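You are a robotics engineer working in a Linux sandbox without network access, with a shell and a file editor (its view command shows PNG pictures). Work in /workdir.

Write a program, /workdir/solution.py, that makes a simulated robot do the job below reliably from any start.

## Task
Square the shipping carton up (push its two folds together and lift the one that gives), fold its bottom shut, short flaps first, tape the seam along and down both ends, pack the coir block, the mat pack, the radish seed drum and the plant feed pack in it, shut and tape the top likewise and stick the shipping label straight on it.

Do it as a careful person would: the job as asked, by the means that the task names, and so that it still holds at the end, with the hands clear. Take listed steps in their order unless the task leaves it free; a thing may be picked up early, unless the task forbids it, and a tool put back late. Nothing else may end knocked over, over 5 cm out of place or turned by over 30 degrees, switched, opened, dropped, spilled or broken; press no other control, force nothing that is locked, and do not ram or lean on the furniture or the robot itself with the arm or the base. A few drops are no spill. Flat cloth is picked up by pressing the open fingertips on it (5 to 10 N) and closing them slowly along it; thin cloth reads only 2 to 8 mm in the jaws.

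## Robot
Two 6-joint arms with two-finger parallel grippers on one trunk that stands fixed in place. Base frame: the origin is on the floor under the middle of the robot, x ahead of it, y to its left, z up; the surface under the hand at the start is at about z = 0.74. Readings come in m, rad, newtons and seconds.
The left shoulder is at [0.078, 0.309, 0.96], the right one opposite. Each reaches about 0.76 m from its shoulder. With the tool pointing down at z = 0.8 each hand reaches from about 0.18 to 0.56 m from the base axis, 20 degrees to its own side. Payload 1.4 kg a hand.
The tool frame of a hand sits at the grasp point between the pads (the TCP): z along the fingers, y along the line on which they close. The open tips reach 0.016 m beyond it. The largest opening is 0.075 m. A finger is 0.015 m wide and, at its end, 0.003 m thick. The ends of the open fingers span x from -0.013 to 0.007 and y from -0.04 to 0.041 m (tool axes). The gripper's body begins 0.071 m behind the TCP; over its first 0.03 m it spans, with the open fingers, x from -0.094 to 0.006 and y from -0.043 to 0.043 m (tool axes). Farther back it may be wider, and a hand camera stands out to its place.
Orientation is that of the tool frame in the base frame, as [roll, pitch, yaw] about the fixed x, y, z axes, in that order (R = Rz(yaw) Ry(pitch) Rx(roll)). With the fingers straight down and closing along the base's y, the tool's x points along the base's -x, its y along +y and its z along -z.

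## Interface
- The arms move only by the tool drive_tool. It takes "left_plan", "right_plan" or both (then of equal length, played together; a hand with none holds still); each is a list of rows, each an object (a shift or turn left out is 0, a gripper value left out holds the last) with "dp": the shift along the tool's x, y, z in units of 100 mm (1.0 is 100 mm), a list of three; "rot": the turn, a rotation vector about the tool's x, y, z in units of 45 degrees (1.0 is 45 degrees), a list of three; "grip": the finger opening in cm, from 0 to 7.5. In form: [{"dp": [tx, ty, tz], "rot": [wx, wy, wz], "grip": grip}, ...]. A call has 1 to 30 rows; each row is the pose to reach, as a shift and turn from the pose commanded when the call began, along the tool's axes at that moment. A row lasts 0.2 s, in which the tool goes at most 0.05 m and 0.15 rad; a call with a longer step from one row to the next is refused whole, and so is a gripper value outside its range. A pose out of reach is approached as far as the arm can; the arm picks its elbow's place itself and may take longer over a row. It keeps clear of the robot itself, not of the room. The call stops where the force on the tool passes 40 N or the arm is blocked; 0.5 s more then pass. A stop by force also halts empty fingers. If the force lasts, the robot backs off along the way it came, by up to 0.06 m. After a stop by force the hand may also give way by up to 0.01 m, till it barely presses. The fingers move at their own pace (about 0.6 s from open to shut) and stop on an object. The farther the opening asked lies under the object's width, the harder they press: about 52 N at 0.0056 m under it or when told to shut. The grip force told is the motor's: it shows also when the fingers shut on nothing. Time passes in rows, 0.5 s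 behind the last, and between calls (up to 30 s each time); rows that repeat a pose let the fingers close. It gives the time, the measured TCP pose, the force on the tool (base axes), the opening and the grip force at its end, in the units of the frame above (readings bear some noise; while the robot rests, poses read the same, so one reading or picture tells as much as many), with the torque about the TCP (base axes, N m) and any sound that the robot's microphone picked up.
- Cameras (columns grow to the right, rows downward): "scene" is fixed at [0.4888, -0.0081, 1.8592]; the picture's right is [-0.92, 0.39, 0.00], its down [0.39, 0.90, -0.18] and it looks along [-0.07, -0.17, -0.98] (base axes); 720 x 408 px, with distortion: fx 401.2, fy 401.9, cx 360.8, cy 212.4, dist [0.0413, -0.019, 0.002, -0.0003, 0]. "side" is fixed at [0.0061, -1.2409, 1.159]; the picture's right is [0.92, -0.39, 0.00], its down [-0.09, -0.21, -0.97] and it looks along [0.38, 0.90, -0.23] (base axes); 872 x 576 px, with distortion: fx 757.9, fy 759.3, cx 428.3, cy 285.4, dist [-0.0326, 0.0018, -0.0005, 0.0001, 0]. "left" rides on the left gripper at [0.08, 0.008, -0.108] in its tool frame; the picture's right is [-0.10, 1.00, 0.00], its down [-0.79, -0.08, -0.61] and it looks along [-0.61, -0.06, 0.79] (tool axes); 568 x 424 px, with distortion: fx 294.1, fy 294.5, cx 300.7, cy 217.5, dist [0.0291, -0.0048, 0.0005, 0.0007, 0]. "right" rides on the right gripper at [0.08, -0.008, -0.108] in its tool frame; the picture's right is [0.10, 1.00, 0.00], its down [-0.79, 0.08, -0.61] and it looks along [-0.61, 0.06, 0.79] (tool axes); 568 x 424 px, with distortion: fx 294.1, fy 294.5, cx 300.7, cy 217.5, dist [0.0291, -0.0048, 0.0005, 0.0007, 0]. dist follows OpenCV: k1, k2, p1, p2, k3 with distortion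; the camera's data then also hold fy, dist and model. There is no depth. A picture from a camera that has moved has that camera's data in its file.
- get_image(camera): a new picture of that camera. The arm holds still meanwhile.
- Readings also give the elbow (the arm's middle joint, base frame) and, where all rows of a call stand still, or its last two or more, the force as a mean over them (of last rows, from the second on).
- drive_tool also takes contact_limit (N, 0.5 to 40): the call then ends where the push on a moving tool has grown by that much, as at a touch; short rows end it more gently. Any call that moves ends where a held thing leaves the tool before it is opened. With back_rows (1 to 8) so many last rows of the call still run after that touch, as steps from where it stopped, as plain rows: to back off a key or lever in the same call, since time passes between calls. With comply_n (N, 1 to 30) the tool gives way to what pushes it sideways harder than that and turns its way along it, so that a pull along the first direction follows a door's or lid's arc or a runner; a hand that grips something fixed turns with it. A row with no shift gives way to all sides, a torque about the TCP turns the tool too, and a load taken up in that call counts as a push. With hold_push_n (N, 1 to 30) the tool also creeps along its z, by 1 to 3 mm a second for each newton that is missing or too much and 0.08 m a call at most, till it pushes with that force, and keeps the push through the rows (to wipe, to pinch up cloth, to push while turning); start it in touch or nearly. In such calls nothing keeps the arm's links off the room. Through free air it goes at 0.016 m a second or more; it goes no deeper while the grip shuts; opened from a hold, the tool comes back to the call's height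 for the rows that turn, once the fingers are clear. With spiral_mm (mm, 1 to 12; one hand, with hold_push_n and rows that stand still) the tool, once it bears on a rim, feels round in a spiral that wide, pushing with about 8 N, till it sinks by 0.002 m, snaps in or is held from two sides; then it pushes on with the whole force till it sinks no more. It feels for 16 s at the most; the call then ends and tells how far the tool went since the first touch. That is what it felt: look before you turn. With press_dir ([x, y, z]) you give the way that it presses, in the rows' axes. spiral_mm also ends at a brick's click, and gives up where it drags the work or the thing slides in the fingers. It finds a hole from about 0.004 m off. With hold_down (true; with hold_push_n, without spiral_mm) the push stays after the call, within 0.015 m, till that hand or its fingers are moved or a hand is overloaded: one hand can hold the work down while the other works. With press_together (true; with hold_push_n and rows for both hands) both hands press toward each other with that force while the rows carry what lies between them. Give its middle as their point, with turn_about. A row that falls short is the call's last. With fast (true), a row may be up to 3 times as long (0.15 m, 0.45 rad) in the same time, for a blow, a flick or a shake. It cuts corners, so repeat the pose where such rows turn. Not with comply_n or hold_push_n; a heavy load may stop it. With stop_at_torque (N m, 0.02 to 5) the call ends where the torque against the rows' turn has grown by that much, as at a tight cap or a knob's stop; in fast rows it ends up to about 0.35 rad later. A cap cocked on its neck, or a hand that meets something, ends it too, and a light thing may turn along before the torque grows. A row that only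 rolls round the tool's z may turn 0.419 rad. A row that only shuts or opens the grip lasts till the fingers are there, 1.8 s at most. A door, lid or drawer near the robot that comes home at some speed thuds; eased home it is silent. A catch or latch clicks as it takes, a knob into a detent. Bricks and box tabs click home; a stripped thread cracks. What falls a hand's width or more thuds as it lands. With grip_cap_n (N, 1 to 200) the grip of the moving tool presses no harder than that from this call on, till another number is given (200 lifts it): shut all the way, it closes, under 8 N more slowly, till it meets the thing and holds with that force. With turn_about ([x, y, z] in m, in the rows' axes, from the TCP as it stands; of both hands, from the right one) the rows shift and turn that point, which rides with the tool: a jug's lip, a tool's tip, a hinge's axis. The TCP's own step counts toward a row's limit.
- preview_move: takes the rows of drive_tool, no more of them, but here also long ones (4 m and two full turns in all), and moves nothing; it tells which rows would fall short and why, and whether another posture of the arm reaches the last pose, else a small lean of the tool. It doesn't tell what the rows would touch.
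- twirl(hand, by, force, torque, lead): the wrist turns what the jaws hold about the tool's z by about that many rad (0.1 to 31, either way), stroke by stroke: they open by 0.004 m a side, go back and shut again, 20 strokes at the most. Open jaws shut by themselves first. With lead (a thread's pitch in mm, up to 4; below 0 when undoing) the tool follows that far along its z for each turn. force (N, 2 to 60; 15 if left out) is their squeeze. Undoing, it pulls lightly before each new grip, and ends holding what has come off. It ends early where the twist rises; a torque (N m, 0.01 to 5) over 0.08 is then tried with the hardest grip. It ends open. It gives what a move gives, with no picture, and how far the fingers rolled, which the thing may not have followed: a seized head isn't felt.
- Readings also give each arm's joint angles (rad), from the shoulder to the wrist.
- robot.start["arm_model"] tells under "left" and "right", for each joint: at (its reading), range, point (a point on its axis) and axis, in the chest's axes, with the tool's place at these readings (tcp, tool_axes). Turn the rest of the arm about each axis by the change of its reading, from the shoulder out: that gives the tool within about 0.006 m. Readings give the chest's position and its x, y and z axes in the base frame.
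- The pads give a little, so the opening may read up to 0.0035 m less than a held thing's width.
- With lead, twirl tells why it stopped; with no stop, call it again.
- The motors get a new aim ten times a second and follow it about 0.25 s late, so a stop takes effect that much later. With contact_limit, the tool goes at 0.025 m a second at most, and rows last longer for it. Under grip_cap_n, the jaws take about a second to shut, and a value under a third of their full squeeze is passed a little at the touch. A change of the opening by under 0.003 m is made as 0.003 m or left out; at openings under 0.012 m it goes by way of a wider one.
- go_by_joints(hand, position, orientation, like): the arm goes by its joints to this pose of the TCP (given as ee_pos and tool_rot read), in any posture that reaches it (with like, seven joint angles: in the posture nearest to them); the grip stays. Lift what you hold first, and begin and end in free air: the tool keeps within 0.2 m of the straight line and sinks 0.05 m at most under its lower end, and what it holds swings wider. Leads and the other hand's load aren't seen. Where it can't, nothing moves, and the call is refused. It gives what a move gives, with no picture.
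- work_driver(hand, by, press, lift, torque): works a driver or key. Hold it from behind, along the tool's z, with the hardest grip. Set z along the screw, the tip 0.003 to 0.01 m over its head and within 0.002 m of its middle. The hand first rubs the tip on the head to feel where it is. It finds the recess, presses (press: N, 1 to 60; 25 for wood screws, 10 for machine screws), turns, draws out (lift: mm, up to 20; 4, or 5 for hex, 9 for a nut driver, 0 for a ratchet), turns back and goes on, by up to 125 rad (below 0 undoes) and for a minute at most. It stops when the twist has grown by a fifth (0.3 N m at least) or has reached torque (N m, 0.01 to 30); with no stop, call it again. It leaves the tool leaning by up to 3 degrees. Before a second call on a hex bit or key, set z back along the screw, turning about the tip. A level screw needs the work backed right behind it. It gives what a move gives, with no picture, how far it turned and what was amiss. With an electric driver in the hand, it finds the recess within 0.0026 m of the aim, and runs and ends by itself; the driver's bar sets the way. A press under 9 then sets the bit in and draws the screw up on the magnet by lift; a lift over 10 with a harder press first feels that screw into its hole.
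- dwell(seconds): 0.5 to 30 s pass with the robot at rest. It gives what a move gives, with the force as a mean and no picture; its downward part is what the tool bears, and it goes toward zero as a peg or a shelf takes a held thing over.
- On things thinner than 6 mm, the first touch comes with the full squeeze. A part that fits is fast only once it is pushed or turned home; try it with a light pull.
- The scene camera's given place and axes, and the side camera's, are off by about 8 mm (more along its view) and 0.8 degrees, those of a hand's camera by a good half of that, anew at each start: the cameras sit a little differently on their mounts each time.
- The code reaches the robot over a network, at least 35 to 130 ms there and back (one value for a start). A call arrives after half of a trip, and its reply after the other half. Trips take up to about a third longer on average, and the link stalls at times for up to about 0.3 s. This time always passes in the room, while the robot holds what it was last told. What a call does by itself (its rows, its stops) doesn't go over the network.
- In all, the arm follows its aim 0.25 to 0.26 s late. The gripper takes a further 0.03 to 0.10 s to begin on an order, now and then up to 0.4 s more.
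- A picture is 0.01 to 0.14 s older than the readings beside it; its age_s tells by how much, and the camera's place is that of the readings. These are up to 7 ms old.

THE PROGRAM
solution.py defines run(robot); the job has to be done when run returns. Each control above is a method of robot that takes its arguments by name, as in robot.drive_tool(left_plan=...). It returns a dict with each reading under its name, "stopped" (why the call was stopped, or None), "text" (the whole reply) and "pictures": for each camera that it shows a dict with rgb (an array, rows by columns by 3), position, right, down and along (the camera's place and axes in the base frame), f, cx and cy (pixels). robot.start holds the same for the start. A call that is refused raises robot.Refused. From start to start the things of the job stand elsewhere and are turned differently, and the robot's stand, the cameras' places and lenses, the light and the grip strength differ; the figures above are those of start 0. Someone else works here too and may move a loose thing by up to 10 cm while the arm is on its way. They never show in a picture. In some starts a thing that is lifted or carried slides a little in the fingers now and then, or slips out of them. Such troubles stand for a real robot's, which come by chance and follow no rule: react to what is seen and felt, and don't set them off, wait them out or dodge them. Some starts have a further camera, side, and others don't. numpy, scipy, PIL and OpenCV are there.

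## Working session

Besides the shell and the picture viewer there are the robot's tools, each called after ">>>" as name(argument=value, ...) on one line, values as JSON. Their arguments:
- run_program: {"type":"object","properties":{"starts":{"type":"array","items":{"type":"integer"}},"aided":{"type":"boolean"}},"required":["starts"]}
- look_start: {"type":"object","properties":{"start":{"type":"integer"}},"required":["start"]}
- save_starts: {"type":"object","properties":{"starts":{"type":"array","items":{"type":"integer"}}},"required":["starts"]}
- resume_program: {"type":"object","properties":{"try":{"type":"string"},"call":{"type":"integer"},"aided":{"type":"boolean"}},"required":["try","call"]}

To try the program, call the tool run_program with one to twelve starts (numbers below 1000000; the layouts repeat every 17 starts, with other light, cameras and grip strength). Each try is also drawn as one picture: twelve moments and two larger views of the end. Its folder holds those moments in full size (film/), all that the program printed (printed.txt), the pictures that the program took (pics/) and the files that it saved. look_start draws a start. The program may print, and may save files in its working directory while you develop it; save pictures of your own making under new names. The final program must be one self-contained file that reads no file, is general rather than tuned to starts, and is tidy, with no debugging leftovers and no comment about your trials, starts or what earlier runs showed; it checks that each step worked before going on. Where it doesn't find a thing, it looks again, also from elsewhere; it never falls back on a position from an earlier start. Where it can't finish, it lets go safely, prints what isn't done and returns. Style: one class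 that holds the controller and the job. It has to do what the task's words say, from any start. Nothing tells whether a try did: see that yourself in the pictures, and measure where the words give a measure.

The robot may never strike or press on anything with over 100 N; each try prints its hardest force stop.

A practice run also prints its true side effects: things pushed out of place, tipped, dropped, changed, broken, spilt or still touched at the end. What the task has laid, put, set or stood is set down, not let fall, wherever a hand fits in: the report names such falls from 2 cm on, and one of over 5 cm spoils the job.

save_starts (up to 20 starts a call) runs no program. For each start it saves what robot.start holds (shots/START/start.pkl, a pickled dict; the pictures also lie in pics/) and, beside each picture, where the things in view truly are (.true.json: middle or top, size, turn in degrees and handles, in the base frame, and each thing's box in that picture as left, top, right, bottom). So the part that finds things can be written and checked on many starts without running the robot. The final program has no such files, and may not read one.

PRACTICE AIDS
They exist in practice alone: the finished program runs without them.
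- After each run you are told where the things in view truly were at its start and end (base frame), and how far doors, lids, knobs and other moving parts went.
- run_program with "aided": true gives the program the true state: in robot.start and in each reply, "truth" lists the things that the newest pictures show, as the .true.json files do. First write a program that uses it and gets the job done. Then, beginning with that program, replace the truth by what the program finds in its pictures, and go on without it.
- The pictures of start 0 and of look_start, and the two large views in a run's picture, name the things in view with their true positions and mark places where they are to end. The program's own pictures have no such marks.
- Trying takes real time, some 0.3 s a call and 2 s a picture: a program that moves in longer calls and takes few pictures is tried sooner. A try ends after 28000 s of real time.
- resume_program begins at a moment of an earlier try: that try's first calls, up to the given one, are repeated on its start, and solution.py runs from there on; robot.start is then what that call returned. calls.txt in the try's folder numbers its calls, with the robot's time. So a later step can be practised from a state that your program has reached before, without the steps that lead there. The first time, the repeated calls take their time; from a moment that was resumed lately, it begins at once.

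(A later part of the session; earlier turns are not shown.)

```bash
cd /workdir; sed -n '/def fold_pair/,/def hold_flaps/p' src/60_carton.py; ./Q 099_start83 "bottom's short flaps" "standing the carton bottom up at -30" | cut -c1-200 | tail -8;  ./Q 099_start83 "bottom's long flaps" | cut -c1-200
```

```text
    def fold_pair(self, walls, starts, deepest, force, way_at):
        """Both hands lead opposite flaps round their creases in step, pushing as hard as the card needs."""
        angles = starts
        for stroke in range(14):
            targets, ways, lags = np.minimum(np.maximum(angles, starts) + (22 if stroke else 12), deepest), {}, []
            for hand, wall, start, angle, target in zip(SIDE, walls, starts, angles, targets):
                push = force * min((target - start) / 25, 1) * self.on_flap(wall, (angle + 2 * target) / 3)[1]
                ways[hand] = way_at(hand, target)._replace(push=push)
            self.move(0.05, **ways)
            for hand, wall, target in zip(SIDE, walls, targets):
                hinge, inward = self.on_flap(wall, 0, 0, -0.006)
                arm = self.on_flap(wall, target)[0] + self.pose(hand).p - ways[hand].p - hinge
                lags.append(target - np.arctan2(arm @ inward, arm[2]) / DEG - 6)
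            angles, force = targets - np.mean(lags), np.clip(force + np.clip(np.mean(lags) / 10, -1, 1.5), 2, 16)
            log('   fold', np.round(targets - lags), force)
            if np.ptp(lags) > 30 or angles.max() > deepest + 25:
                raise Trouble("a hand has lost its flap")
            if angles.min() > deepest - max(5, 2.5 * (force - 7)):
                return
        raise Trouble("the flaps do not fold")

    def fold_flaps(self):
        """Folds the flaps on the left and right and holds them there a while, since the card springs back.

        Each flap starts between open jaws, where the outer pad pushes it without sliding.
        """
        walls = {hand: self.wall_toward(side * Y) for hand, side in SIDE.items()}
        short = walls["left"] in SHORT
        deepest, seconds = (146, 15) if short else (92, 10)
        starts = {hand: self.things["carton"].flaps.get((wall, self.lid().end), 0) for hand, wall in walls.items()}

        def plain(hand, angle, off=0.0, up=0.0):
            inward, side = heading(self.on_flap(walls[hand], 0)[1]), SIDE[hand]
            tilt = np.interp(angle, (100, 150), (18, 3)) if short else np.interp(angle, (15, 50), (18, 48))
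            grip = np.interp(angle, (92, 110) if short else (64, 86), (0.04, 0)) * (up < 0.05)
            R = leaning(inward, tilt, inward + 90 * side) @ rot(Y, angle / 12 - 22)
            apart = ZERO if short else 0.015 * min(angle / 45, 1) * rot(Z, inward - 90)[:, 0]
            point = self.on_flap(walls[hand], angle, np.interp(angle, (90, 146), (0.06, 0.054)), off - 0.003)[0]
            return by_tip(point + up * Z - grip / 2 * side * R[:, 1] + apart, R, grip)

        def way_at(hand, *where):
            return eased[hand](plain(hand, *where))

        eased = {hand: self.easer(hand, [plain(hand, 0, 0.015, 0.045), plain(hand, 50), plain(hand, deepest), plain(hand, deepest / 3, 0, 0.05)],
                                  range(-25, 16, 5), range(-20, 21, 10), range(-10, 11, 5)) for hand in SIDE}
        self.travel(**{hand: way_at(hand, start, 0.015, 0.045) for hand, start in starts.items()})
        self.confirm("carton", *SIDE)
        self.move(0.06, **{hand: way_at(hand, start, 0.015) for hand, start in starts.items()})
        self.fold_pair(walls.values(), vec(*starts.values()), deepest, 4.5 if short else 6.5, way_at)
        self.wait(seconds)
        self.move(0.08, **{hand: [way_at(hand, 0.7 * deepest)._replace(grip=0.0), way_at(hand, deepest / 3, 0, 0.05)] for hand in SIDE})
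        for wall in walls.values():
            self.things["carton"] = changed(self.with_flap(wall, 0.6 * deepest), angle=88)

    def spread_flaps(self):
        """Bends the long flaps back from within, since they bar the short ones if they lean inward."""
        carton, ways = self.things["carton"], {}
        for hand, side in SIDE.items():
            wall = max(LONG, key=lambda wall: self.on_flap(wall, 0)[1] @ vec(-side, -side, 0))
            start = carton.flaps[wall, self.lid().end]
            tips = np.array([self.on_flap(wall, angle, 0.06, off)[0] + up * Z for angle, off, up in
                             ((start, -0.026, 0.045), (start, -0.026, 0), (-16 - start / 4, -0.012, 0), (0, -0.02, 0), (0, -0.02, 0.045))])
            tilt, roll = grid(range(15, 50, 10), range(0, 360, 15))
            R = leaning(-90 * side, tilt[:, None], roll[:, None] + 0 * tips[:, 0])
            ways[hand] = self.rate(hand, tips - R @ TIP, R, 0.0, ((tilt - 35) / 20) ** 2 + sin(roll + 90 * side) ** 2, ("carton",))[0].ways
            ways[hand][2] = ways[hand][2]._replace(push=-3 * self.on_flap(wall, 0)[1])
            self.travel(**{hand: ways[hand][0]._replace(grip=0.0)})
        self.confirm("carton", *SIDE)
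        self.move(0.05, **{hand: run[1:3] for hand, run in ways.items()})
        self.wait(8)
        self.move(0.06, **{hand: run[3:] for hand, run in ways.items()})
        for wall in LONG:
            self.things["carton"] = self.with_flap(wall, 0)

    def hold_flaps(self):
   fold [142.0,144.0] 3.737
283 L 434,-21,1013 e3,-1,-3 r0 F4,-4,0 g0 R 434,-154,1013 e-1,0,-3 r1 F-1,1,-5 g0 # b:86,87,0,-1 t:0,0,0,1 w87 [.361,-.083,.87] y-89 t90
284 R 316,-226,1050 e-1,0,2 r1 F4,0,4 g0 # b:86,87,0,-1 t:0,0,1,1 w87 [.361,-.083,.87] y-89 t90
285 L 358,74,1041 e0,2,-2 r1 F8,-3,3 g0
   carton .84/433 at 438,-86,868 y-90 w88 87,89,-2,-1 -1,0,1,0 err 1,-1,-2 max 2
== 291 folding the bottom's short flaps
   park True False [.24,-.74,.772] 30.0 .049 .0 .487 .052
>> standing the carton bottom up at -30 degrees
>> folding the bottom's long flaps
314 L 483,-10,1035 e-2,-2,-1 r0 F-9,6,-5 g40 # b:86,87,-1,-1 w87 [.406,-.144,.87] y-30 t90
315 R 399,-145,1036 e-2,-1,-3 r1 F6,1,2 g41
   confirm .72/353 at 446,-82,869 y-30 w87 80,86,1,-1 -2,-6,1,0 err -1,-3,-1 max 3
321 L 482,-8,984 e-2,0,-7 r1 F13,-4,4 g40 R 400,-144,995 e-1,0,2 r0 F6,1,3 g41
322 L 466,-27,984 e-1,3,-7 r2 F-2,5,-6 g40 R 414,-126,989 e-4,-4,-3 r1 F-8,-8,-3 g41 # b:86,87,7,4 w87 [.405,-.146,.87] y-29 t90
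   fold [7.0,7.0] 6.921
323 L 462,-32,983 e7,9,-6 r3 F13,2,4 g41 R 421,-115,986 e-9,-2,-3 r2 F1,-3,6 g41 # b:87,87,31,13 t:0,0,3,-1 w88 [.404,-.149,.87] y-29 t90
   fold [16.0,27.0] 7.662
324 L 458,-37,983 e11,9,-1 r4 F11,4,8 g40 R 423,-113,968 e-14,-4,-15 r4 F2,-2,5 g41 # b:88,87,61,16 t:0,0,9,-2 w88 [.399,-.157,.869] y-29 t90
   fold [29.0,47.0] 8.202
325 L 453,-48,975 e12,5,3 r3 F3,7,10 g41 R 430,-105,945 e-13,-4,-25 r5 F-2,-2,7 g41 # b:89,89,88,13 t:0,0,18,-3 w89 [.389,-.172,.866] y-31 t89
   fold [47.0,87.0] 7.511
TROUBLE a hand has lost its flap fold_flaps:1553 fold_pair:1521
326 L 459,-46,979 e7,2,4 r2 F0,1,0 g40 R 431,-106,945 e0,0,0 r0 F1,0,5 g41 # b:89,89,88,9 t:0,0,18,-1 w88 [.389,-.172,.866] y-31 t88
327 L 460,-45,979 e7,3,4 r2 F0,0,-1 g40
328 L 458,-45,1011 e5,3,-4 r1 F0,0,-4 g40 # b:89,89,90,6 t:0,0,13,-1 w88 [.39,-.17,.867] y-31 t87
329 L 461,-42,1010 e3,3,-1 r1 F-10,4,-3 g40 R 432,-102,949 e2,3,3 r1 F-1,1,4 g41 # b:89,89,88,6 t:0,0,11,-1 w88 [.392,-.168,.868] y-31 t88
330 R 433,-102,949 e2,3,3 r1 F-2,-1,4 g41 # b:89,89,87,6 t:0,0,11,-1 w88 [.392,-.168,.868] y-31 t88
331 R 430,-105,987 e0,0,2 r1 F1,2,-5 g41 # b:88,87,52,6 t:0,0,8,-1 w87 [.395,-.163,.869] y-31 t88
332 L 317,389,1024 e-1,-1,2 r1 F5,1,3 g40 # b:88,87,52,6 t:0,0,8,-1 w87 [.395,-.164,.869] y-31 t88
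333 R 319,-394,1022 e0,-1,5 r1 F5,-1,3 g41 # b:88,87,49,6 t:0,0,7,-1 w88 [.403,-.209,.869] y-26 t90
334 R 352,-206,1025 e-2,1,-3 r1 F-6,-1,-4 g0
335 L 345,65,1042 e-2,-3,-3 r0 F-7,4,-6 g0
   guesses [.09,.09,.49,.49,.52,.15,.09] .659
   carton .80/400 at 439,-141,870 y-26 w88 87,84,49,6 -2,0,4,0 err 0,0,1 max 1
== 341 folding the bottom's long flaps
   park True False [.24,-.74,.772] 30.0 .049 .0 .487 .052
>> standing the carton bottom up at -30 degrees
   carry left 25 0 .272 .331 .161 [.44,-.09,.868]
342 R 316,-392,1019 e-2,1,1 r1 F5,0,4 g0
343 L 438,-132,990 e-3,1,-2 r1 F-10,8,-2 g41 # b:88,87,49,6 t:0,0,7,-1 w88 [.383,-.266,.869] y-28 t89 # b:88,87,49,6 t:0,0,7,-1 w88 [.383,-.267,.869] y-28 t89
   confirm .20/205 at 455,-144,870 y-25 w85 87,84,50,6 -1,0,4,0 err 33,55,-1 max 57
TROUBLE the carton has moved carry_carton:1435 confirm:1280
347 L 437,-132,992 e0,0,1 r0 F4,-2,-1 g41 R 314,-392,1021 e-2,0,3 r1 F5,0,3 g0
348 L 437,-132,992 e0,0,1 r0 F4,-2,-1 g41
349 L 437,-133,1033 e0,0,2 r1 F-11,8,-5 g41 # b:88,87,49,6 t:0,0,7,-1 w88 [.384,-.264,.869] y-28 t90
350 L 437,-133,1034 e-1,0,0 r0 F10,-6,4 g41 R 313,-393,1023 e-1,-1,2 r1 F5,0,3 g0
351 R 313,-394,1023 e-1,-2,2 r0 F4,1,3 g15
352 R 314,-394,1058 e-1,-2,-4 r1 F-4,3,-6 g15
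353 R 316,-392,1018 e-2,1,1 r1 F3,-3,4 g15
354 L 317,390,1023 e-1,0,0 r0 F3,0,3 g41 # b:88,87,49,6 t:0,0,6,-1 w88 [.384,-.264,.869] y-28 t90
355 R 356,-253,1017 e-2,-1,-3 r1 F-6,-1,-6 g0
356 L 355,16,1044 e-4,0,-3 r0 F-8,5,-6 g0
   guesses [.22,.22,.79,.79] .793
   carton .79/454 at 423,-198,869 y-28 w88 86,84,49,6 -2,0,4,0 err 0,0,0 max 1
== 362 standing the carton bottom up at -30 degrees
```

```bash
cd /workdir; python3 - <<'E'
from ed import *
sub('''        if self.tries["sticking the label on"]:
            self.label''','''        if self.peeled:
            self.label''')
sub("self.heard, self.tape_force, self.nudged = \"\", 7.5, False","self.heard, self.tape_force, self.nudged, self.peeled = \"\", 7.5, False, False")
sub('''        self.move(0.04, **{hand: peel})
''','''        self.move(0.04, **{hand: peel})
        self.peeled = True
''')
sub("found.score > 0.68 else","found.score > 0.76 else")
sub("*self.peel_poses(place, self.lid().R, bend","*self.peel_poses(place + 0.01 * lid.R[:, 0], lid.R, bend")
sub('''feeder, (bend, back) = self.things["feeder"], grid(''','''feeder, lid, (bend, back) = self.things["feeder"], self.lid(), grid(''')
import glob,re
from collections import defaultdict
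D=defaultdict(list)
for d in sorted(glob.glob('runs/08[78]_*')+glob.glob('runs/09[4-9]_*')):
    try: L=open(d+'/log.txt').read()
    except: continue
    for m in re.finditer(r">> folding the (\w)\w+'s long flaps\n((?:.*\n)*?)== (\d+)",L):
        g=re.findall(m[1]+r':(-?\d+),(-?\d+),(-?\d+),(-?\d+)',L[:m.start()+m[0].index('confirm') if 'confirm' in m[0] else m.start()])[-1]
        F=[eval(x) for x in re.findall(r'fold (\[.*\])',m[2])]
        if not F: continue
        D[min(int(g[0]),int(g[1]))].append(f"{max(abs(a-b) for a,b in F):.0f}"+('!'+d[5:8]+'_'+d[14:]+'@'+m[3] if 'TROUBLE' in m[2] else ''))
for k in sorted(D): print(k,*D[k])
E
```

```text
77 28
82 15
84 14
85 6 6 5 61 7 4 11 10 6 9 5 11 10 10 15!088_35@421 9 13 9 5 5 10 15 5 9 5 12 15 7 4 15 15 6 4 10 8 8 8 6 11 11 8 7 6 8 11 11 3 7 10 9 17 9 10 12 16 9 6
86 12 15 15 14 16 13 14 8 7 13 12 9 17 12 15 12 7 19 11 12 40!099_83@341 66!099_83@522 72!099_83@695 11
87 12 12 11 11 13 21 10 11 8 17 16 12 13 7 18 17 20 16 21 13 15 8 62!099_83@472 77!099_83@572 71!099_83@745 14
88 8 7 17 9
89 11 11 12
```

```bash
cd /workdir; ./Q 099_start83 "== 4[45][0-9]" "== 522" | grep -v "park\|guesses" | awk '/TROUBLE/{s=1;print;next} /carton|^==|^>>/{s=0} !s' | sed 's/ t:[-0-9,]*//; s/ r[0-9] / /g' | cut -c1-170; sed -n '/def on_flap/,/def lid/p' src/60_carton.py | head -20
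```

```text
== 445 standing the carton bottom up at -30 degrees
>> folding the bottom's long flaps
446 L 473,-27,1035 e-3,0,-1 F-10,7,-4 g40
447 R 424,-131,1037 e-3,-1,0 F8,-1,3 g39
   confirm .80/315 at 439,-94,869 y-32 w86 85,86,49,4 -2,-1,9,0 err 0,-1,-1 max 3
453 L 475,-28,984 e-2,-1,-7 F10,-6,2 g40 R 425,-130,988 e-1,0,-4 F0,-2,4 g39
454 L 458,-48,985 e-1,0,-6 F-4,8,-4 g40 R 430,-118,962 e-5,-3,-10 F-1,-4,5 g39 # b:89,87,71,9 w87 [.394,-.159,.869] y-31 t89
   fold [14.0,66.0] 6.178
455 L 428,-60,977 e-14,-1,-8 F4,1,0 g40 R 424,-124,917 e-9,-5,-16 F-1,0,7 g0 # b:90,90,90,7 w87 [.377,-.193,.869] y-24 t90
   fold [51.0,103.0] 5.178
456 L 429,-68,973 e-6,0,24 F-1,6,14 g21 R 419,-125,904 e-15,-7,-22 F0,1,6 g0 # b:89,89,86,-17 w87 [.357,-.223,.868] y-27 t90
   fold [57.0,119.0] 4.728
TROUBLE a hand has lost its flap fold_flaps:1553 fold_pair:1521
   carton .65/470 at 411,-174,869 y-31 w89 85,87,49,-1 -2,0,7,0 err 0,-1,0 max 2
== 472 folding the bottom's long flaps
>> standing the carton bottom up at -30 degrees
   carry left 30 0 .365 .484 .16 [.44,-.09,.868]
473 R 316,-392,1018 e-3,0,1 F4,-1,4 g0
474 L 407,-165,995 e-3,-2,3 F-8,7,-1 g40 # b:87,86,48,-4 w89 [.371,-.239,.869] y-31 t90
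   confirm .78/189 at 411,-174,868 y-31 w89 87,87,47,-4 -2,0,6,0 err 0,-1,-2 max 3
478 L 388,-196,957 e-1,1,-1 F0,1,4 g40
479 L 388,-198,958 e-2,-1,0 F1,1,3 g3 # b:87,86,50,-4 w89 [.372,-.239,.869] y-31 t90
480 L 389,-193,973 e-1,-1,0 F-5,6,-5 g3 # b:86,86,41,-4 w89 [.374,-.233,.878] y-30 t93
481 L 399,-177,970 e3,-1,-8 F8,-9,0 g3 # b:86,86,42,-4 w89 [.382,-.216,.873] y-31 t91
482 L 405,-150,969 e0,0,-9 F9,-9,1 g3 # b:86,86,42,-4 w89 [.387,-.189,.873] y-31 t91
483 L 415,-118,969 e-2,-1,-6 F9,-8,1 g3 # b:86,86,42,-4 w89 [.397,-.158,.873] y-31 t91
484 L 415,-115,958 e-3,-1,1 F2,-2,4 g3 # b:87,86,51,-4 w89 [.396,-.158,.869] y-31 t90
485 L 415,-115,958 e-4,-2,2 F2,0,1 g40 # b:87,86,51,-4 w89 [.396,-.159,.869] y-31 t90
486 L 439,-82,985 e2,1,-2 F-1,-2,-4 g40 # b:87,86,51,-4 w89 [.401,-.152,.878] y-31 t93
487 L 350,78,1044 e0,2,-2 F7,-3,2 g0 # b:87,86,51,-4 w89 [.397,-.159,.869] y-31 t90
488 R 366,-221,1000 e-1,-1,-2 F-8,3,-1 g0
   carton .83/433 at 438,-94,868 y-31 w90 85,88,51,-5 -3,-2,7,-1 err 1,-2,-2 max 3
== 494 standing the carton bottom up at -30 degrees
>> folding the bottom's long flaps
495 L 474,-20,1034 e-3,-1,-2 F-9,6,-5 g40
496 R 426,-129,1037 e-2,0,1 F8,0,4 g41
   confirm .78/314 at 436,-93,869 y-31 w89 85,88,51,-3 -3,-5,6,0 err 0,0,0 max 2
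502 L 474,-19,983 e-3,0,-7 F11,-6,4 g40 R 426,-129,987 e-1,0,-4 F0,-1,4 g41
503 L 459,-40,986 e-1,0,-6 F4,2,-2 g40 R 430,-118,957 e-6,-3,-12 F-2,-4,6 g41 # b:88,88,76,1 w89 [.396,-.161,.869] y-31 t89
   fold [7.0,73.0] 6.036
504 L 428,-57,978 e-13,-1,-10 F7,-2,2 g40 R 424,-122,915 e-10,-1,-13 F-1,0,8 g0 # b:90,90,90,0 w89 [.38,-.195,.869] y-23 t90
   fold [46.0,104.0] 5.036
505 L 421,-65,969 e-8,2,9 F-1,4,11 g31 R 424,-126,908 e-10,-5,-18 F-3,0,4 g0 # b:89,89,86,-14 w87 [.375,-.222,.869] y-19 t90
   fold [62.0,113.0] 4.313
506 L 426,-63,944 e-6,0,19 F-1,1,12 g3 R 421,-126,906 e-12,-6,-21 F2,1,6 g0 # b:89,89,82,-57 w90 [.354,-.245,.87] y-26 t90
   fold [75.0,117.0] 3.96
TROUBLE a hand has lost its flap fold_flaps:1553 fold_pair:1521
   carton .71/412 at 395,-158,870 y-26 w90 86,88,50,-29 -3,0,7,1 err 0,-1,0 max 1
== 522 folding the bottom's long flaps
    def on_flap(self, wall, angle, radius=0.055, off=0.0):
        """Where a fingertip is that touches a flap folded by angle, and the way that it pushes."""
        carton, end = self.with_flap(wall, angle), self.lid().end
        flap = placed([carton_plates(carton)[wall, end]], carton.p, carton.R)[0]
        return flap.centre + flap.axes @ vec(0, end * (radius - FLAP / 2), 0.006 + off), -flap.axes[:, 2]

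    def fold_pair(self, walls, starts, deepest, force, way_at):
        """Both hands lead opposite flaps round their creases in step, pushing as hard as the card needs."""
        angles = starts
        for stroke in range(14):
            targets, ways, lags = np.minimum(np.maximum(angles, starts) + (22 if stroke else 12), deepest), {}, []
            for hand, wall, start, angle, target in zip(SIDE, walls, starts, angles, targets):
                push = force * min((target - start) / 25, 1) * self.on_flap(wall, (angle + 2 * target) / 3)[1]
                ways[hand] = way_at(hand, target)._replace(push=push)
            self.move(0.05, **ways)
            for hand, wall, target in zip(SIDE, walls, targets):
                hinge, inward = self.on_flap(wall, 0, 0, -0.006)
                arm = self.on_flap(wall, target)[0] + self.pose(hand).p - ways[hand].p - hinge
                lags.append(target - np.arctan2(arm @ inward, arm[2]) / DEG - 6)
            angles, force = targets - np.mean(lags), np.clip(force + np.clip(np.mean(lags) / 10, -1, 1.5), 2, 16)
```

```bash
cd /workdir; cat > b.py <<'E'
import glob,re,numpy as np
rows=[];tr=[]
for d in sorted(glob.glob('runs/08[78]_*')+glob.glob('runs/09[4-9]_*')):
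    try: L=open(d+'/log.txt').read()
    except: continue
    for m in re.finditer(r">> folding the (\w)\w+'s long flaps\n((?:.*\n)*?)== (\d+)",L):
        if '099_start83' in d and m[3]!='341': continue
        o=[];cur=None
        for l in m[2].split('\n'):
            g=re.search(m[1]+r':-?\d+,-?\d+,(-?\d+),(-?\d+).* y(-?\d+)',l)
            if g: cur=(int(g[2]),int(g[1])) if (abs(int(g[3]))<90)==(m[1]=='b') else (int(g[1]),int(g[2]))
            g=re.search(r'fold (\[.*\]) (\S+)',l)
            if g and cur: o.append((*eval(g[1]),*cur,float(g[2])))
        rows+=[(k,*x) for k,x in enumerate(o)]
        if o: tr.append((max(abs(x[2]-x[3]) for x in o),d[5:]+m[1]+'@'+m[3],' '.join(f'{a:.0f},{b:.0f}/{c},{e}' for a,b,c,e,f in o),o[-1][4]))
R=np.array(rows)
for k in range(7):
    S=R[R[:,0]==k]; e=S[:,2]-S[:,1]; t=S[:,4]-S[:,3]
    print(k,len(S),'est',S[:,1:3].mean().round(),'true',S[:,3:5].mean().round(),'estdiff',e.mean().round(1),e.std().round(1),'|truediff|',np.percentile(abs(t),(50,90)).round(),'F',S[:,5].mean().round(1))
for t in sorted(tr,reverse=True)[:9]: print(*t)
E
python3 b.py
```

```text
0 112 est 9.0 true 7.0 estdiff -0.8 6.5 |truediff| [2. 3.] F 6.8
1 112 est 24.0 true 24.0 estdiff 2.8 7.0 |truediff| [ 7. 12.] F 7.5
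2 112 est 45.0 true 49.0 estdiff 6.5 5.6 |truediff| [12. 21.] F 7.5
3 112 est 77.0 true 80.0 estdiff 10.4 5.4 |truediff| [11. 17.] F 6.6
4 111 est 88.0 true 89.0 estdiff 1.3 2.7 |truediff| [0. 0.] F 6.9
5 6 est 75.0 true 77.0 estdiff 3.2 2.5 |truediff| [0. 6.] F 9.2
6 3 est 64.0 true 65.0 estdiff 2.0 2.2 |truediff| [4. 9.] F 11.2
75 099_start83b@341 7,7/4,7 16,27/13,31 29,47/16,61 47,87/13,88 7.511
75 087_start5t@728 10,8/7,7 13,16/9,16 14,16/9,17 15,17/9,18 16,18/10,18 18,19/10,19 19,20/11,21 20,21/12,22 21,23/13,25 23,27/15,28 34,43/20,49 70,98/12,87 15.0
71 087_start5t@794 2,63/-2,69 27,85/20,90 46,88/42,90 69,88/67,90 92,88/90,90 6.714
30 088_start35b@421 8,10/6,9 20,25/13,31 34,43/25,55 61,76/59,81 83,89/86,90 83,89/86,90 84,89/86,90 84,90/86,90 9.374
29 097_start35b@309 6,8/5,8 13,23/13,24 24,39/19,48 49,61/48,68 83,88/90,90 86,91/90,90 8.171
27 099_start103b@506 8,10/5,8 17,31/15,34 34,51/32,59 64,85/67,90 87,89/90,90 7.354
24 094_start49b@294 6,7/4,6 15,20/13,22 28,38/24,48 55,62/56,72 73,88/78,90 84,90/90,90 8.827
23 094_start39b@332 4,9/2,6 15,26/14,26 32,46/31,54 66,83/68,87 89,90/90,90 7.283
23 088_start29b@296 5,10/4,7 16,25/15,27 34,46/33,56 62,83/67,90 86,88/90,90 7.457
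```

```bash
cd /workdir; sed -n '/def carry_carton/,/def tumble/p' src/60_carton.py; sed -n '/def hold_flaps/,$p' src/60_carton.py
```

```text
    def carry_carton(self, end, spot, yaw, upright=True):
        """Takes the carton by a long flap of one end and stands it, with that end up, at a spot or as nearly so as a hand can."""
        carton = self.things["carton"]
        opening, plates = end * carton.R[:, 1], carton_plates(carton)
        points = np.vstack([lattice(plate) for plate in plates.values()])
        axis, tip = unit(np.cross(opening, Z)), upright * np.arccos(min(opening[2], 1)) / DEG

        def plan(choice):
            (ease, hand, wall, turn), stages = choice, []
            shift, turn = spot + 0.03 * ease * unit(arm_foot(hand)[:2] - spot) - carton.p[:2], turn + SIDE[hand] * min(30 * ease, 40)
            lifts = vec(0, 0.01, 0.015, 0.015, 0.012, 0, -0.002) + tip / 90 * vec(0, 0.008, 0.015, 0.03, 0.03, 0, 0)
            sags = vec(0, 5, 6, 6, 6, 5, 0) + tip / 90 * vec(13, 7, 3, 2, 1, 1, 0)
            for raised, part, lift, sag in zip((0, 0.3, 0.62, 0.85, 1, 1, 1), (0, 0.1, 0.3, 0.6, 1, 1, 1), lifts, sags):
                R = rot(Z, part * turn) @ rot(axis, raised * tip) @ carton.R
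                glide = raised ** 4 * max(lift - 0.012, 0) * unit(R @ plates[wall].centre)
                p = vec(*carton.p[:2] + part * shift - glide[:2], self.table_z + lift - (points @ R[2]).min())
                stages.append(changed(carton, p=p, R=R, flaps=carton.flaps | {(wall, end): carton.flaps.get((wall, end), 0) - sag}))
            flaps = [placed([carton_plates(stage)[wall, end]], stage.p, stage.R)[0] for stage in stages[:1] + stages + stages[-1:]]
            pitch, flip = (a[:, None] for a in grid(range(-25, 71, 5), (0, 180)))
            slant, aside = -end * cos(flip) * pitch, cos(flip) * np.interp(pitch, (25, 50, 70), (0, 0.03, 0.022))
            along = FLAP / 2 + vec(0.035, *[-0.017] * len(stages), 0.03)
            axes = np.array([flap.axes for flap in flaps])
            p = np.array([flap.centre for flap in flaps]) + apply(axes, end * along[:, None] * Y + aside[..., None] * X)
            p[:, :2] += carton.p - stages[0].p - tip / 9000 * Z
            best = self.rate(hand, p, axes @ rot(Z, slant) @ rot(X, 90 * end) @ rot(Z, flip), 0.04,
                             (slant[:, 0] / 50) ** 2 + abs(turn) / 180 + ease * (1.5 if tip > 45 else 6), ignore=("carton", "arm"))[0]
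            return changed(best, hand=hand, stages=stages)

        grasps = list(product(SIDE, [wall for wall in LONG if carton.R[2] @ plates[wall].centre > -0.03],
                              wrap(yaw - heading(carton.R[:, 0]) + vec(0, 180))))
        best = cheapest(lambda ease: cheapest(plan, [(ease, *grasp) for grasp in grasps]), (0, 1, 3), 2.5)
        log('   carry', best.hand, best.index // 2 * 5 - 25, best.index % 2, best.cost, best.room, best.gap, best.stages[-1].p)
        hand, (before, first, *ways, after) = best.hand, best.ways
        self.make_way(OTHER[hand], best.balls)
        self.travel(**{hand: before._replace(grip=0.04)})
        self.confirm("carton", hand)
        self.move(0.06, **{hand: first})
        self.set_grip(hand, 0)
        if self.gap(hand) < 0.001 and not self.rehearsal:
            raise Trouble("the flap is not in the fingers")
        for way in ways[:-2]:
            self.move(0.1, **{hand: way})
        self.note("carton", *best.stages)
        self.move(0.04, **{hand: ways[-2:]})
        self.set_grip(hand, 0.04)
        self.move(**{hand: after})

    def tumble(self, work, turn=90, twist=0):
    def hold_flaps(self):
        """The left hand presses both long flaps down, one finger on each."""
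        lid, carton = self.lid(), self.things["carton"]
        walls = [self.wall_toward(side * lid.R[:, 1]) for side in (1, -1)]
        start = min(np.mean([carton.flaps[wall, lid.end] for wall in walls]), 60)

        def way_at(angle, force, up=0.0):
            a, b = (self.on_flap(wall, angle, 0.058)[0] for wall in walls)
            return by_tip((a + b) / 2 - 0.03 * lid.R[:, 0] + up * Z, lid.R @ leaning(0, 25, 0), min(norm(a - b) - 0.004, 0.075), -force * Z)

        ways = [way_at(start, 0, 0.03)._replace(grip=0.075)] + [way_at(start + part * (90 - start), 20 * part) for part in np.linspace(0, 1, 4)]
        above, *ways = map(self.easer("left", ways, range(-40, 11, 5), range(-20, 21, 10), range(-10, 11, 5)), ways)
        self.travel(left=above)
        self.confirm("carton", "left")
        self.sight_roller()
        self.move(0.04, left=ways)
        self.things["carton"] = changed(carton, flaps=carton.flaps | {(wall, lid.end): 90 for wall in WALLS})
```

```bash
cd /workdir; python3 - <<'E'
from ed import *
put('fold_pair','''
    def fold_pair(self, walls, starts, deepest, force, way_at):
        """Both hands lead opposite flaps round their creases, at the pace of the slower one and as hard as the card needs."""
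        slower = first = min(starts.values())
        for stroke in range(14):
            target, ways, angles, lags = min(max(slower, first) + (22 if stroke else 12), deepest), {}, [], []
            for hand, wall in walls.items():
                push = force * min((target - first) / 25, 1) * self.on_flap(wall, (slower + 2 * target) / 3)[1]
                ways[hand] = way_at(hand, max(target, starts[hand]))._replace(push=push)
            self.move(0.05, **ways)
            for hand, wall in walls.items():
                aim, (hinge, inward) = max(target, starts[hand]), self.on_flap(wall, 0, 0, -0.006)
                arm = self.on_flap(wall, aim)[0] + self.pose(hand).p - ways[hand].p - hinge
                angles.append(np.arctan2(arm @ inward, arm[2]) / DEG + 6)
                lags.append(aim - angles[-1])
            slower, force = min(angles), np.clip(force + np.clip((max(lags) + np.mean(lags)) / 20, -1, 1.5), 2, 16)
            log('   fold', np.round(angles), force)
            if np.ptp(lags) > 30 or np.mean(angles) > deepest + 25:
                raise Trouble("a hand has lost its flap")
            if np.mean(angles) > deepest - max(5, 2.5 * (force - 7)):
                return
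        raise Trouble("the flaps do not fold")
''')
sub("self.fold_pair(walls.values(), vec(*starts.values()), deepest","self.fold_pair(walls, starts, deepest")
sub('''            best = self.rate(hand, p, axes @ rot(Z, slant) @ rot(X, 90 * end) @ rot(Z, flip), 0.04,
                             (slant[:, 0] / 50) ** 2 + abs(turn) / 180 + ease * (1.5 if tip > 45 else 6), ignore=("carton", "arm"))[0]
''','''            cost = (slant[:, 0] / 50) ** 2 + (carton.flaps.get((wall, end), 0) / 20) ** 2 + abs(turn) / 180 + ease * (1.5 if tip > 45 else 6)
            best = self.rate(hand, p, axes @ rot(Z, slant) @ rot(X, 90 * end) @ rot(Z, flip), 0.04, cost, ignore=("carton", "arm"))[0]
''')
sub('''                self.move(0.06, **{hand: self.raised(hand, pose, 0.04)})
''','''                self.move(0.06, **{hand: self.raised(hand, pose, np.clip(self.table_z + 0.29 - pose.p[2], 0.04, 0.09))})
''')
E
ls runs/099_start83 | grep mark | tr '\n' ' '; echo "NEW={'nudged':False,'moved':set(),'peeled':False}" > new.py; echo "STOP='long flaps'" > stop.py; ./rs 099_start83 313; ./mk - st.py new.py stop.py; grep -n "^ *31[2-4]" runs/099_start83/calls.txt | cut -c1-80; cat rs
```

```text
mark_100.pk mark_122.pk mark_144.pk mark_165.pk mark_183.pk mark_223.pk mark_244.pk mark_266.pk mark_291.pk mark_313.pk mark_341.pk mark_362.pk mark_383.pk mark_403.pk mark_423.pk mark_445.pk mark_472.pk mark_494.pk mark_522.pk mark_544.pk mark_572.pk mark_623.pk mark_645.pk mark_667.pk mark_695.pk mark_717.pk mark_745.pk mark_767.pk mark_79.pk /workdir/runs/099_start83 call 313
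312:312 610.0 s get_image
313:313 611.7 s get_image
314:314 613.6 s drive_tool
#!/usr/bin/env python3
# rs RUN MARK : writes st.py (state for a resume) and tells the call number
import sys,pickle,glob,zlib
d=glob.glob(f'/workdir/runs/{sys.argv[1]}*')[0]; b=open(f'{d}/mark_{sys.argv[2]}.pk','rb').read()
open('/workdir/st.py','w').write(f'STATE={b!r}\n'); print(d,'call',pickle.loads(zlib.decompress(b))[0])
```

```bash
cd /workdir; python3 - <<'E'
from ed import *
sub("np.clip(self.table_z + 0.29 - pose.p[2], 0.04, 0.09)","0.085 if 0.1 < pose.p[2] - self.table_z < 0.25 else 0.04")
E
./mk - st.py new.py stop.py
```

```text
(no output)
```

>>> resume_program(try="099_start83", call=313, aided=true)

```text
start 83: the program ran to its end; ended at 743 s after 78 calls; force stops 0; side effects: none; picture: runs/100_start83/film.png
truly, at the start (base frame, m): shipping carton middle [0.364, -0.29, 0.745], turned -116.0 degrees; coir block middle [0.635, -0.324, 0.759], turned 75.0 degrees; shipping carton inside top [0.324, -0.271, 0.822], turned -116.0 degrees; mat pack middle [0.576, -0.217, 0.757], turned -19.0 degrees; radish seed drum middle [0.518, -0.475, 0.765], turned -95.0 degrees; plant feed pack middle [0.48, -0.552, 0.764], turned 2.0 degrees; shipping label middle [0.566, 0.113, 0.818], turned -150.0 degrees; shipping carton back bottom flap middle [0.219, -0.386, 0.754], turned to 0.0 degrees (shut 90.0, open 0.0); shipping carton right bottom flap middle [0.209, -0.415, 0.748], turned to -0.0 degrees (shut 90.0, open 0.0); shipping carton back wall middle [0.299, -0.425, 0.754], turned to 178.0 degrees (shut 90.0, open 0.0); shipping carton front bottom flap middle [0.284, -0.251, 0.745], turned to 0.0 degrees (shut 90.0, open 0.0); shipping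 carton left bottom flap middle [0.301, -0.226, 0.751], turned to 0.0 degrees (shut 90.0, open 0.0); shipping carton left wall middle [0.378, -0.263, 0.751], turned to 2.0 degrees (shut 90.0, open 0.0); shipping carton back top flap middle [0.379, -0.464, 0.754], turned to 0.0 degrees (shut 90.0, open 0.0); shipping carton front top flap middle [0.444, -0.329, 0.745], turned to 0.0 degrees (shut 90.0, open 0.0); shipping carton left top flap middle [0.454, -0.3, 0.751], turned to 0.0 degrees (shut 90.0, open 0.0)
truly, at the end (base frame, m): shipping carton middle [0.05, 0.281, 0.036], turned 142.0 degrees; coir block middle [0.635, -0.324, 0.759], turned 75.0 degrees; mat pack middle [0.382, -0.092, 0.757], turned -15.0 degrees; radish seed drum middle [0.2, -0.548, 0.765], turned 116.0 degrees; plant feed pack middle [0.48, -0.552, 0.764], turned 2.0 degrees; shipping label middle [0.566, 0.113, 0.818], turned -150.0 degrees; green tape gun middle [0.308, -0.684, 0.772], turned 30.0 degrees
truly, parts that move: shipping carton back bottom flap turns from 90 (shut) to 0 (open) degrees: 0 at the start, -51.4 to 18.4 on the way, -24.9 at the end; shipping carton right bottom flap turns from 90 (shut) to 0 (open) degrees: -0 at the start, -0 to 144.1 on the way, 87.1 at the end; shipping carton back wall turns from 90 (shut) to 0 (open) degrees: 178 at the start, 45 to 178 on the way, 90.9 at the end; shipping carton front bottom flap turns from 90 (shut) to 0 (open) degrees: 0 at the start, -3.4 to 74.1 on the way, 38.3 at the end; shipping carton left bottom flap turns from 90 (shut) to 0 (open) degrees: 0 at the start, 0 to 143.1 on the way, 86.7 at the end; shipping carton left wall turns from 90 (shut) to 0 (open) degrees: 2 at the start, 2 to 135 on the way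, 89.1 at the end; shipping carton back top flap turns from 90 (shut) to 0 (open) degrees: 0 at the start, -17.6 to 5.5 on the way, -7.4 at the end; shipping carton front top flap turns from 90 (shut) to 0 (open) degrees: 0 at the start, 0 to 12.5 on the way, 12.5 at the end
While folding the bottom's long flaps: a move was cut short: stopped in row 6 (left hand): the held thing left the tool; the commanded pose is now the measured one.
While looking at the carton: the carton is not to be made out.
While looking at the carton: the carton is not to be made out.
While looking at the carton: the carton is not to be made out.
```

```bash
cd /workdir; ./Q 100_ "long flaps" | grep -v "park\|guesses" | sed 's/ t:[-0-9,]*//; s/ r[0-9] / /g' | cut -c1-150 | head -24
```

```text
>> folding the bottom's long flaps
314 L 483,-9,1034 e-1,-1,-1 F-9,6,-6 g40 # b:86,87,-1,-1 w87 [.406,-.144,.87] y-30 t90
315 R 398,-144,1036 e-3,0,-2 F6,1,3 g41
   confirm .73/363 at 446,-82,869 y-30 w87 81,87,0,-1 -2,-5,1,0 err 0,-3,-1 max 3
321 L 482,-8,984 e-2,0,-6 F11,-4,3 g40 R 399,-144,994 e-1,0,1 F6,2,4 g41
322 L 467,-28,985 e0,2,-7 F1,4,-5 g40 R 411,-127,991 e-3,-2,-2 F-5,-6,-2 g41 # b:86,87,6,4 w87 [.405,-.147,.87] y-29 t90
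   fold [7.0,6.0] 6.777
323 L 464,-33,984 e9,8,-4 F12,3,5 g41 R 418,-118,990 e-10,-3,-1 F1,-2,6 g41 # b:86,87,24,13 w88 [.405,-.149,.87] y-29 t90
   fold [17.0,20.0] 7.81
324 L 458,-38,984 e11,7,-1 F12,3,6 g40 R 423,-112,976 e-12,-1,-11 F3,-1,5 g41 # b:88,87,51,18 w88 [.401,-.156,.869] y-29 t90
   fold [28.0,39.0] 8.6
325 L 454,-43,976 e11,5,-3 F4,8,10 g41 R 426,-110,964 e-13,-2,-16 F4,-1,4 g41 # b:88,88,73,15 w89 [.393,-.168,.868] y-31 t89
   fold [43.0,58.0] 8.937
326 L 436,-63,975 e-3,-7,10 F1,4,12 g39 R 429,-97,942 e-14,4,-24 F0,-2,7 g38 # b:88,89,74,11 w92 [.374,-.196,.869] y-32 t90
   fold [61.0,90.0] 8.614
327 L 439,-57,941 e0,0,0 F0,0,1 g6 R 428,-104,923 e0,0,0 F1,0,2 g12
    ! stopped : stopped in row 6 (left hand): the held thing left the tool; the commanded pose is now the measured one # b:87,89,67,-51 w92 [.355,-.22
TROUBLE a move was cut short: stopped in row 6 (left hand): the held thing left the tool; the commanded pose is now the measured one fold_flaps:1554 f
328 L 439,-57,942 e0,0,0 F0,1,1 g6 R 428,-104,923 e0,0,0 F-2,0,1 g6 # b:87,89,66,-50 w92 [.357,-.22,.87] y-34 t91
329 L 439,-57,942 e0,0,0 F-1,0,1 g15 # b:87,89,65,-46 w92 [.357,-.219,.87] y-34 t91
330 L 438,-55,989 e-1,2,-37 F-2,-3,-9 g16 # b:88,89,73,-49 w92 [.371,-.206,.868] y-32 t78
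331 L 438,-53,975 e-1,1,-14 F1,0,2 g16 R 437,-101,934 e4,2,5 F0,1,-1 g6 # b:87,88,66,-41 w91 [.374,-.209,.87] y-30 t83
332 R 437,-100,934 e4,2,6 F0,0,1 g12 # b:87,88,66,-42 w91 [.375,-.211,.868] y-30 t82
333 R 431,-103,1007 e-2,-1,-7 F0,0,-5 g15 # b:86,87,38,-32 w89 [.37,-.215,.885] y-28 t91
```

```bash
cd /workdir; cat > b.py <<'E'
import glob,re,numpy as np
from collections import defaultdict
D=defaultdict(list)
for d in sorted(glob.glob('runs/08[178]_*')+glob.glob('runs/09[4-9]_*')):
    try: L=open(d+'/log.txt').read()
    except: continue
    for m in re.finditer(r">> folding the (\w)\w+'s long flaps\n((?:.*\n)*?)== (\d+)",L):
        if '099_start83' in d and m[3]!='341': continue
        o=[];cur=None;first=None
        for l in m[2].split('\n'):
            g=re.search(m[1]+r':(-?\d+),(-?\d+),(-?\d+),(-?\d+).* w(\d+).* y(-?\d+)',l)
            if g: cur=(int(g[4]),int(g[3])) if (abs(int(g[6]))<90)==(m[1]=='b') else (int(g[3]),int(g[4])); G=g
            if re.search(r'fold (\[.*\]) (\S+)',l) and cur: o.append(cur); first=first or G
        if len(o)>2: D[m[1],min(int(first[1]),int(first[2])),int(first[5])].append(f'{o[2][0]}/{o[2][1]}')
for k in sorted(D): print(*k,':',*D[k][:9])
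E
python3 b.py; ./Q 099_start83 "bottom's short flaps" | sed 's/ t:[-0-9,]*//; s/ r[0-9] / /g' | cut -c1-150 | grep -B2 -A2 "fold .14" | head -6
```

```text
b 82 88 : 24/48
b 84 88 : 38/51
b 85 87 : 19/48
b 85 88 : 49/59 25/55
b 85 89 : 36/54
b 86 87 : 34/51 42/55 41/51 40/51 49/60 39/53 42/56 39/47 16/61
b 86 88 : 45/51 36/53 45/54 43/56 37/55 43/56 39/53 49/58 40/54
b 86 89 : 44/52 42/52 38/52 36/53 40/48 41/53 42/56
b 87 87 : 40/52 45/55 46/55 40/50 31/54 31/53 45/54 41/46
b 87 88 : 41/55 36/51 44/56 42/52 38/54 33/54 41/52 32/59 44/58
b 87 89 : 43/55 46/48 41/54 33/56 41/63 34/55 43/50
b 88 87 : 48/52 42/52 38/51 43/52
b 88 88 : 41/53
b 88 89 : 43/52 37/54
t 77 89 : 9/17
t 85 87 : 41/47
t 85 88 : 49/47 47/58 48/55 50/55 50/57 47/59 45/52 49/54 44/44
t 85 89 : 45/53 47/57 49/57 49/64 49/58 46/50 45/62 50/60 52/58
t 85 90 : 49/60 50/57 48/61 51/59 39/55 48/58
t 85 91 : 44/55 43/61 44/46
t 88 88 : 42/90
   fold [134.0,135.0] 3.409
281 L 431,-13,887 e-2,-1,4 F-10,4,1 g0 R 434,-159,883 e-3,2,1 F-8,0,1 g0 # b:141,142,0,-1 w87 [.363,-.083,.87] y-89 t90
   fold [142.0,144.0] 3.737
283 L 434,-21,1013 e3,-1,-3 F4,-4,0 g0 R 434,-154,1013 e-1,0,-3 F-1,1,-5 g0 # b:86,87,0,-1 w87 [.361,-.083,.87] y-89 t90
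284 R 316,-226,1050 e-1,0,2 F4,0,4 g0 # b:86,87,0,-1 w87 [.361,-.083,.87] y-89 t90
```

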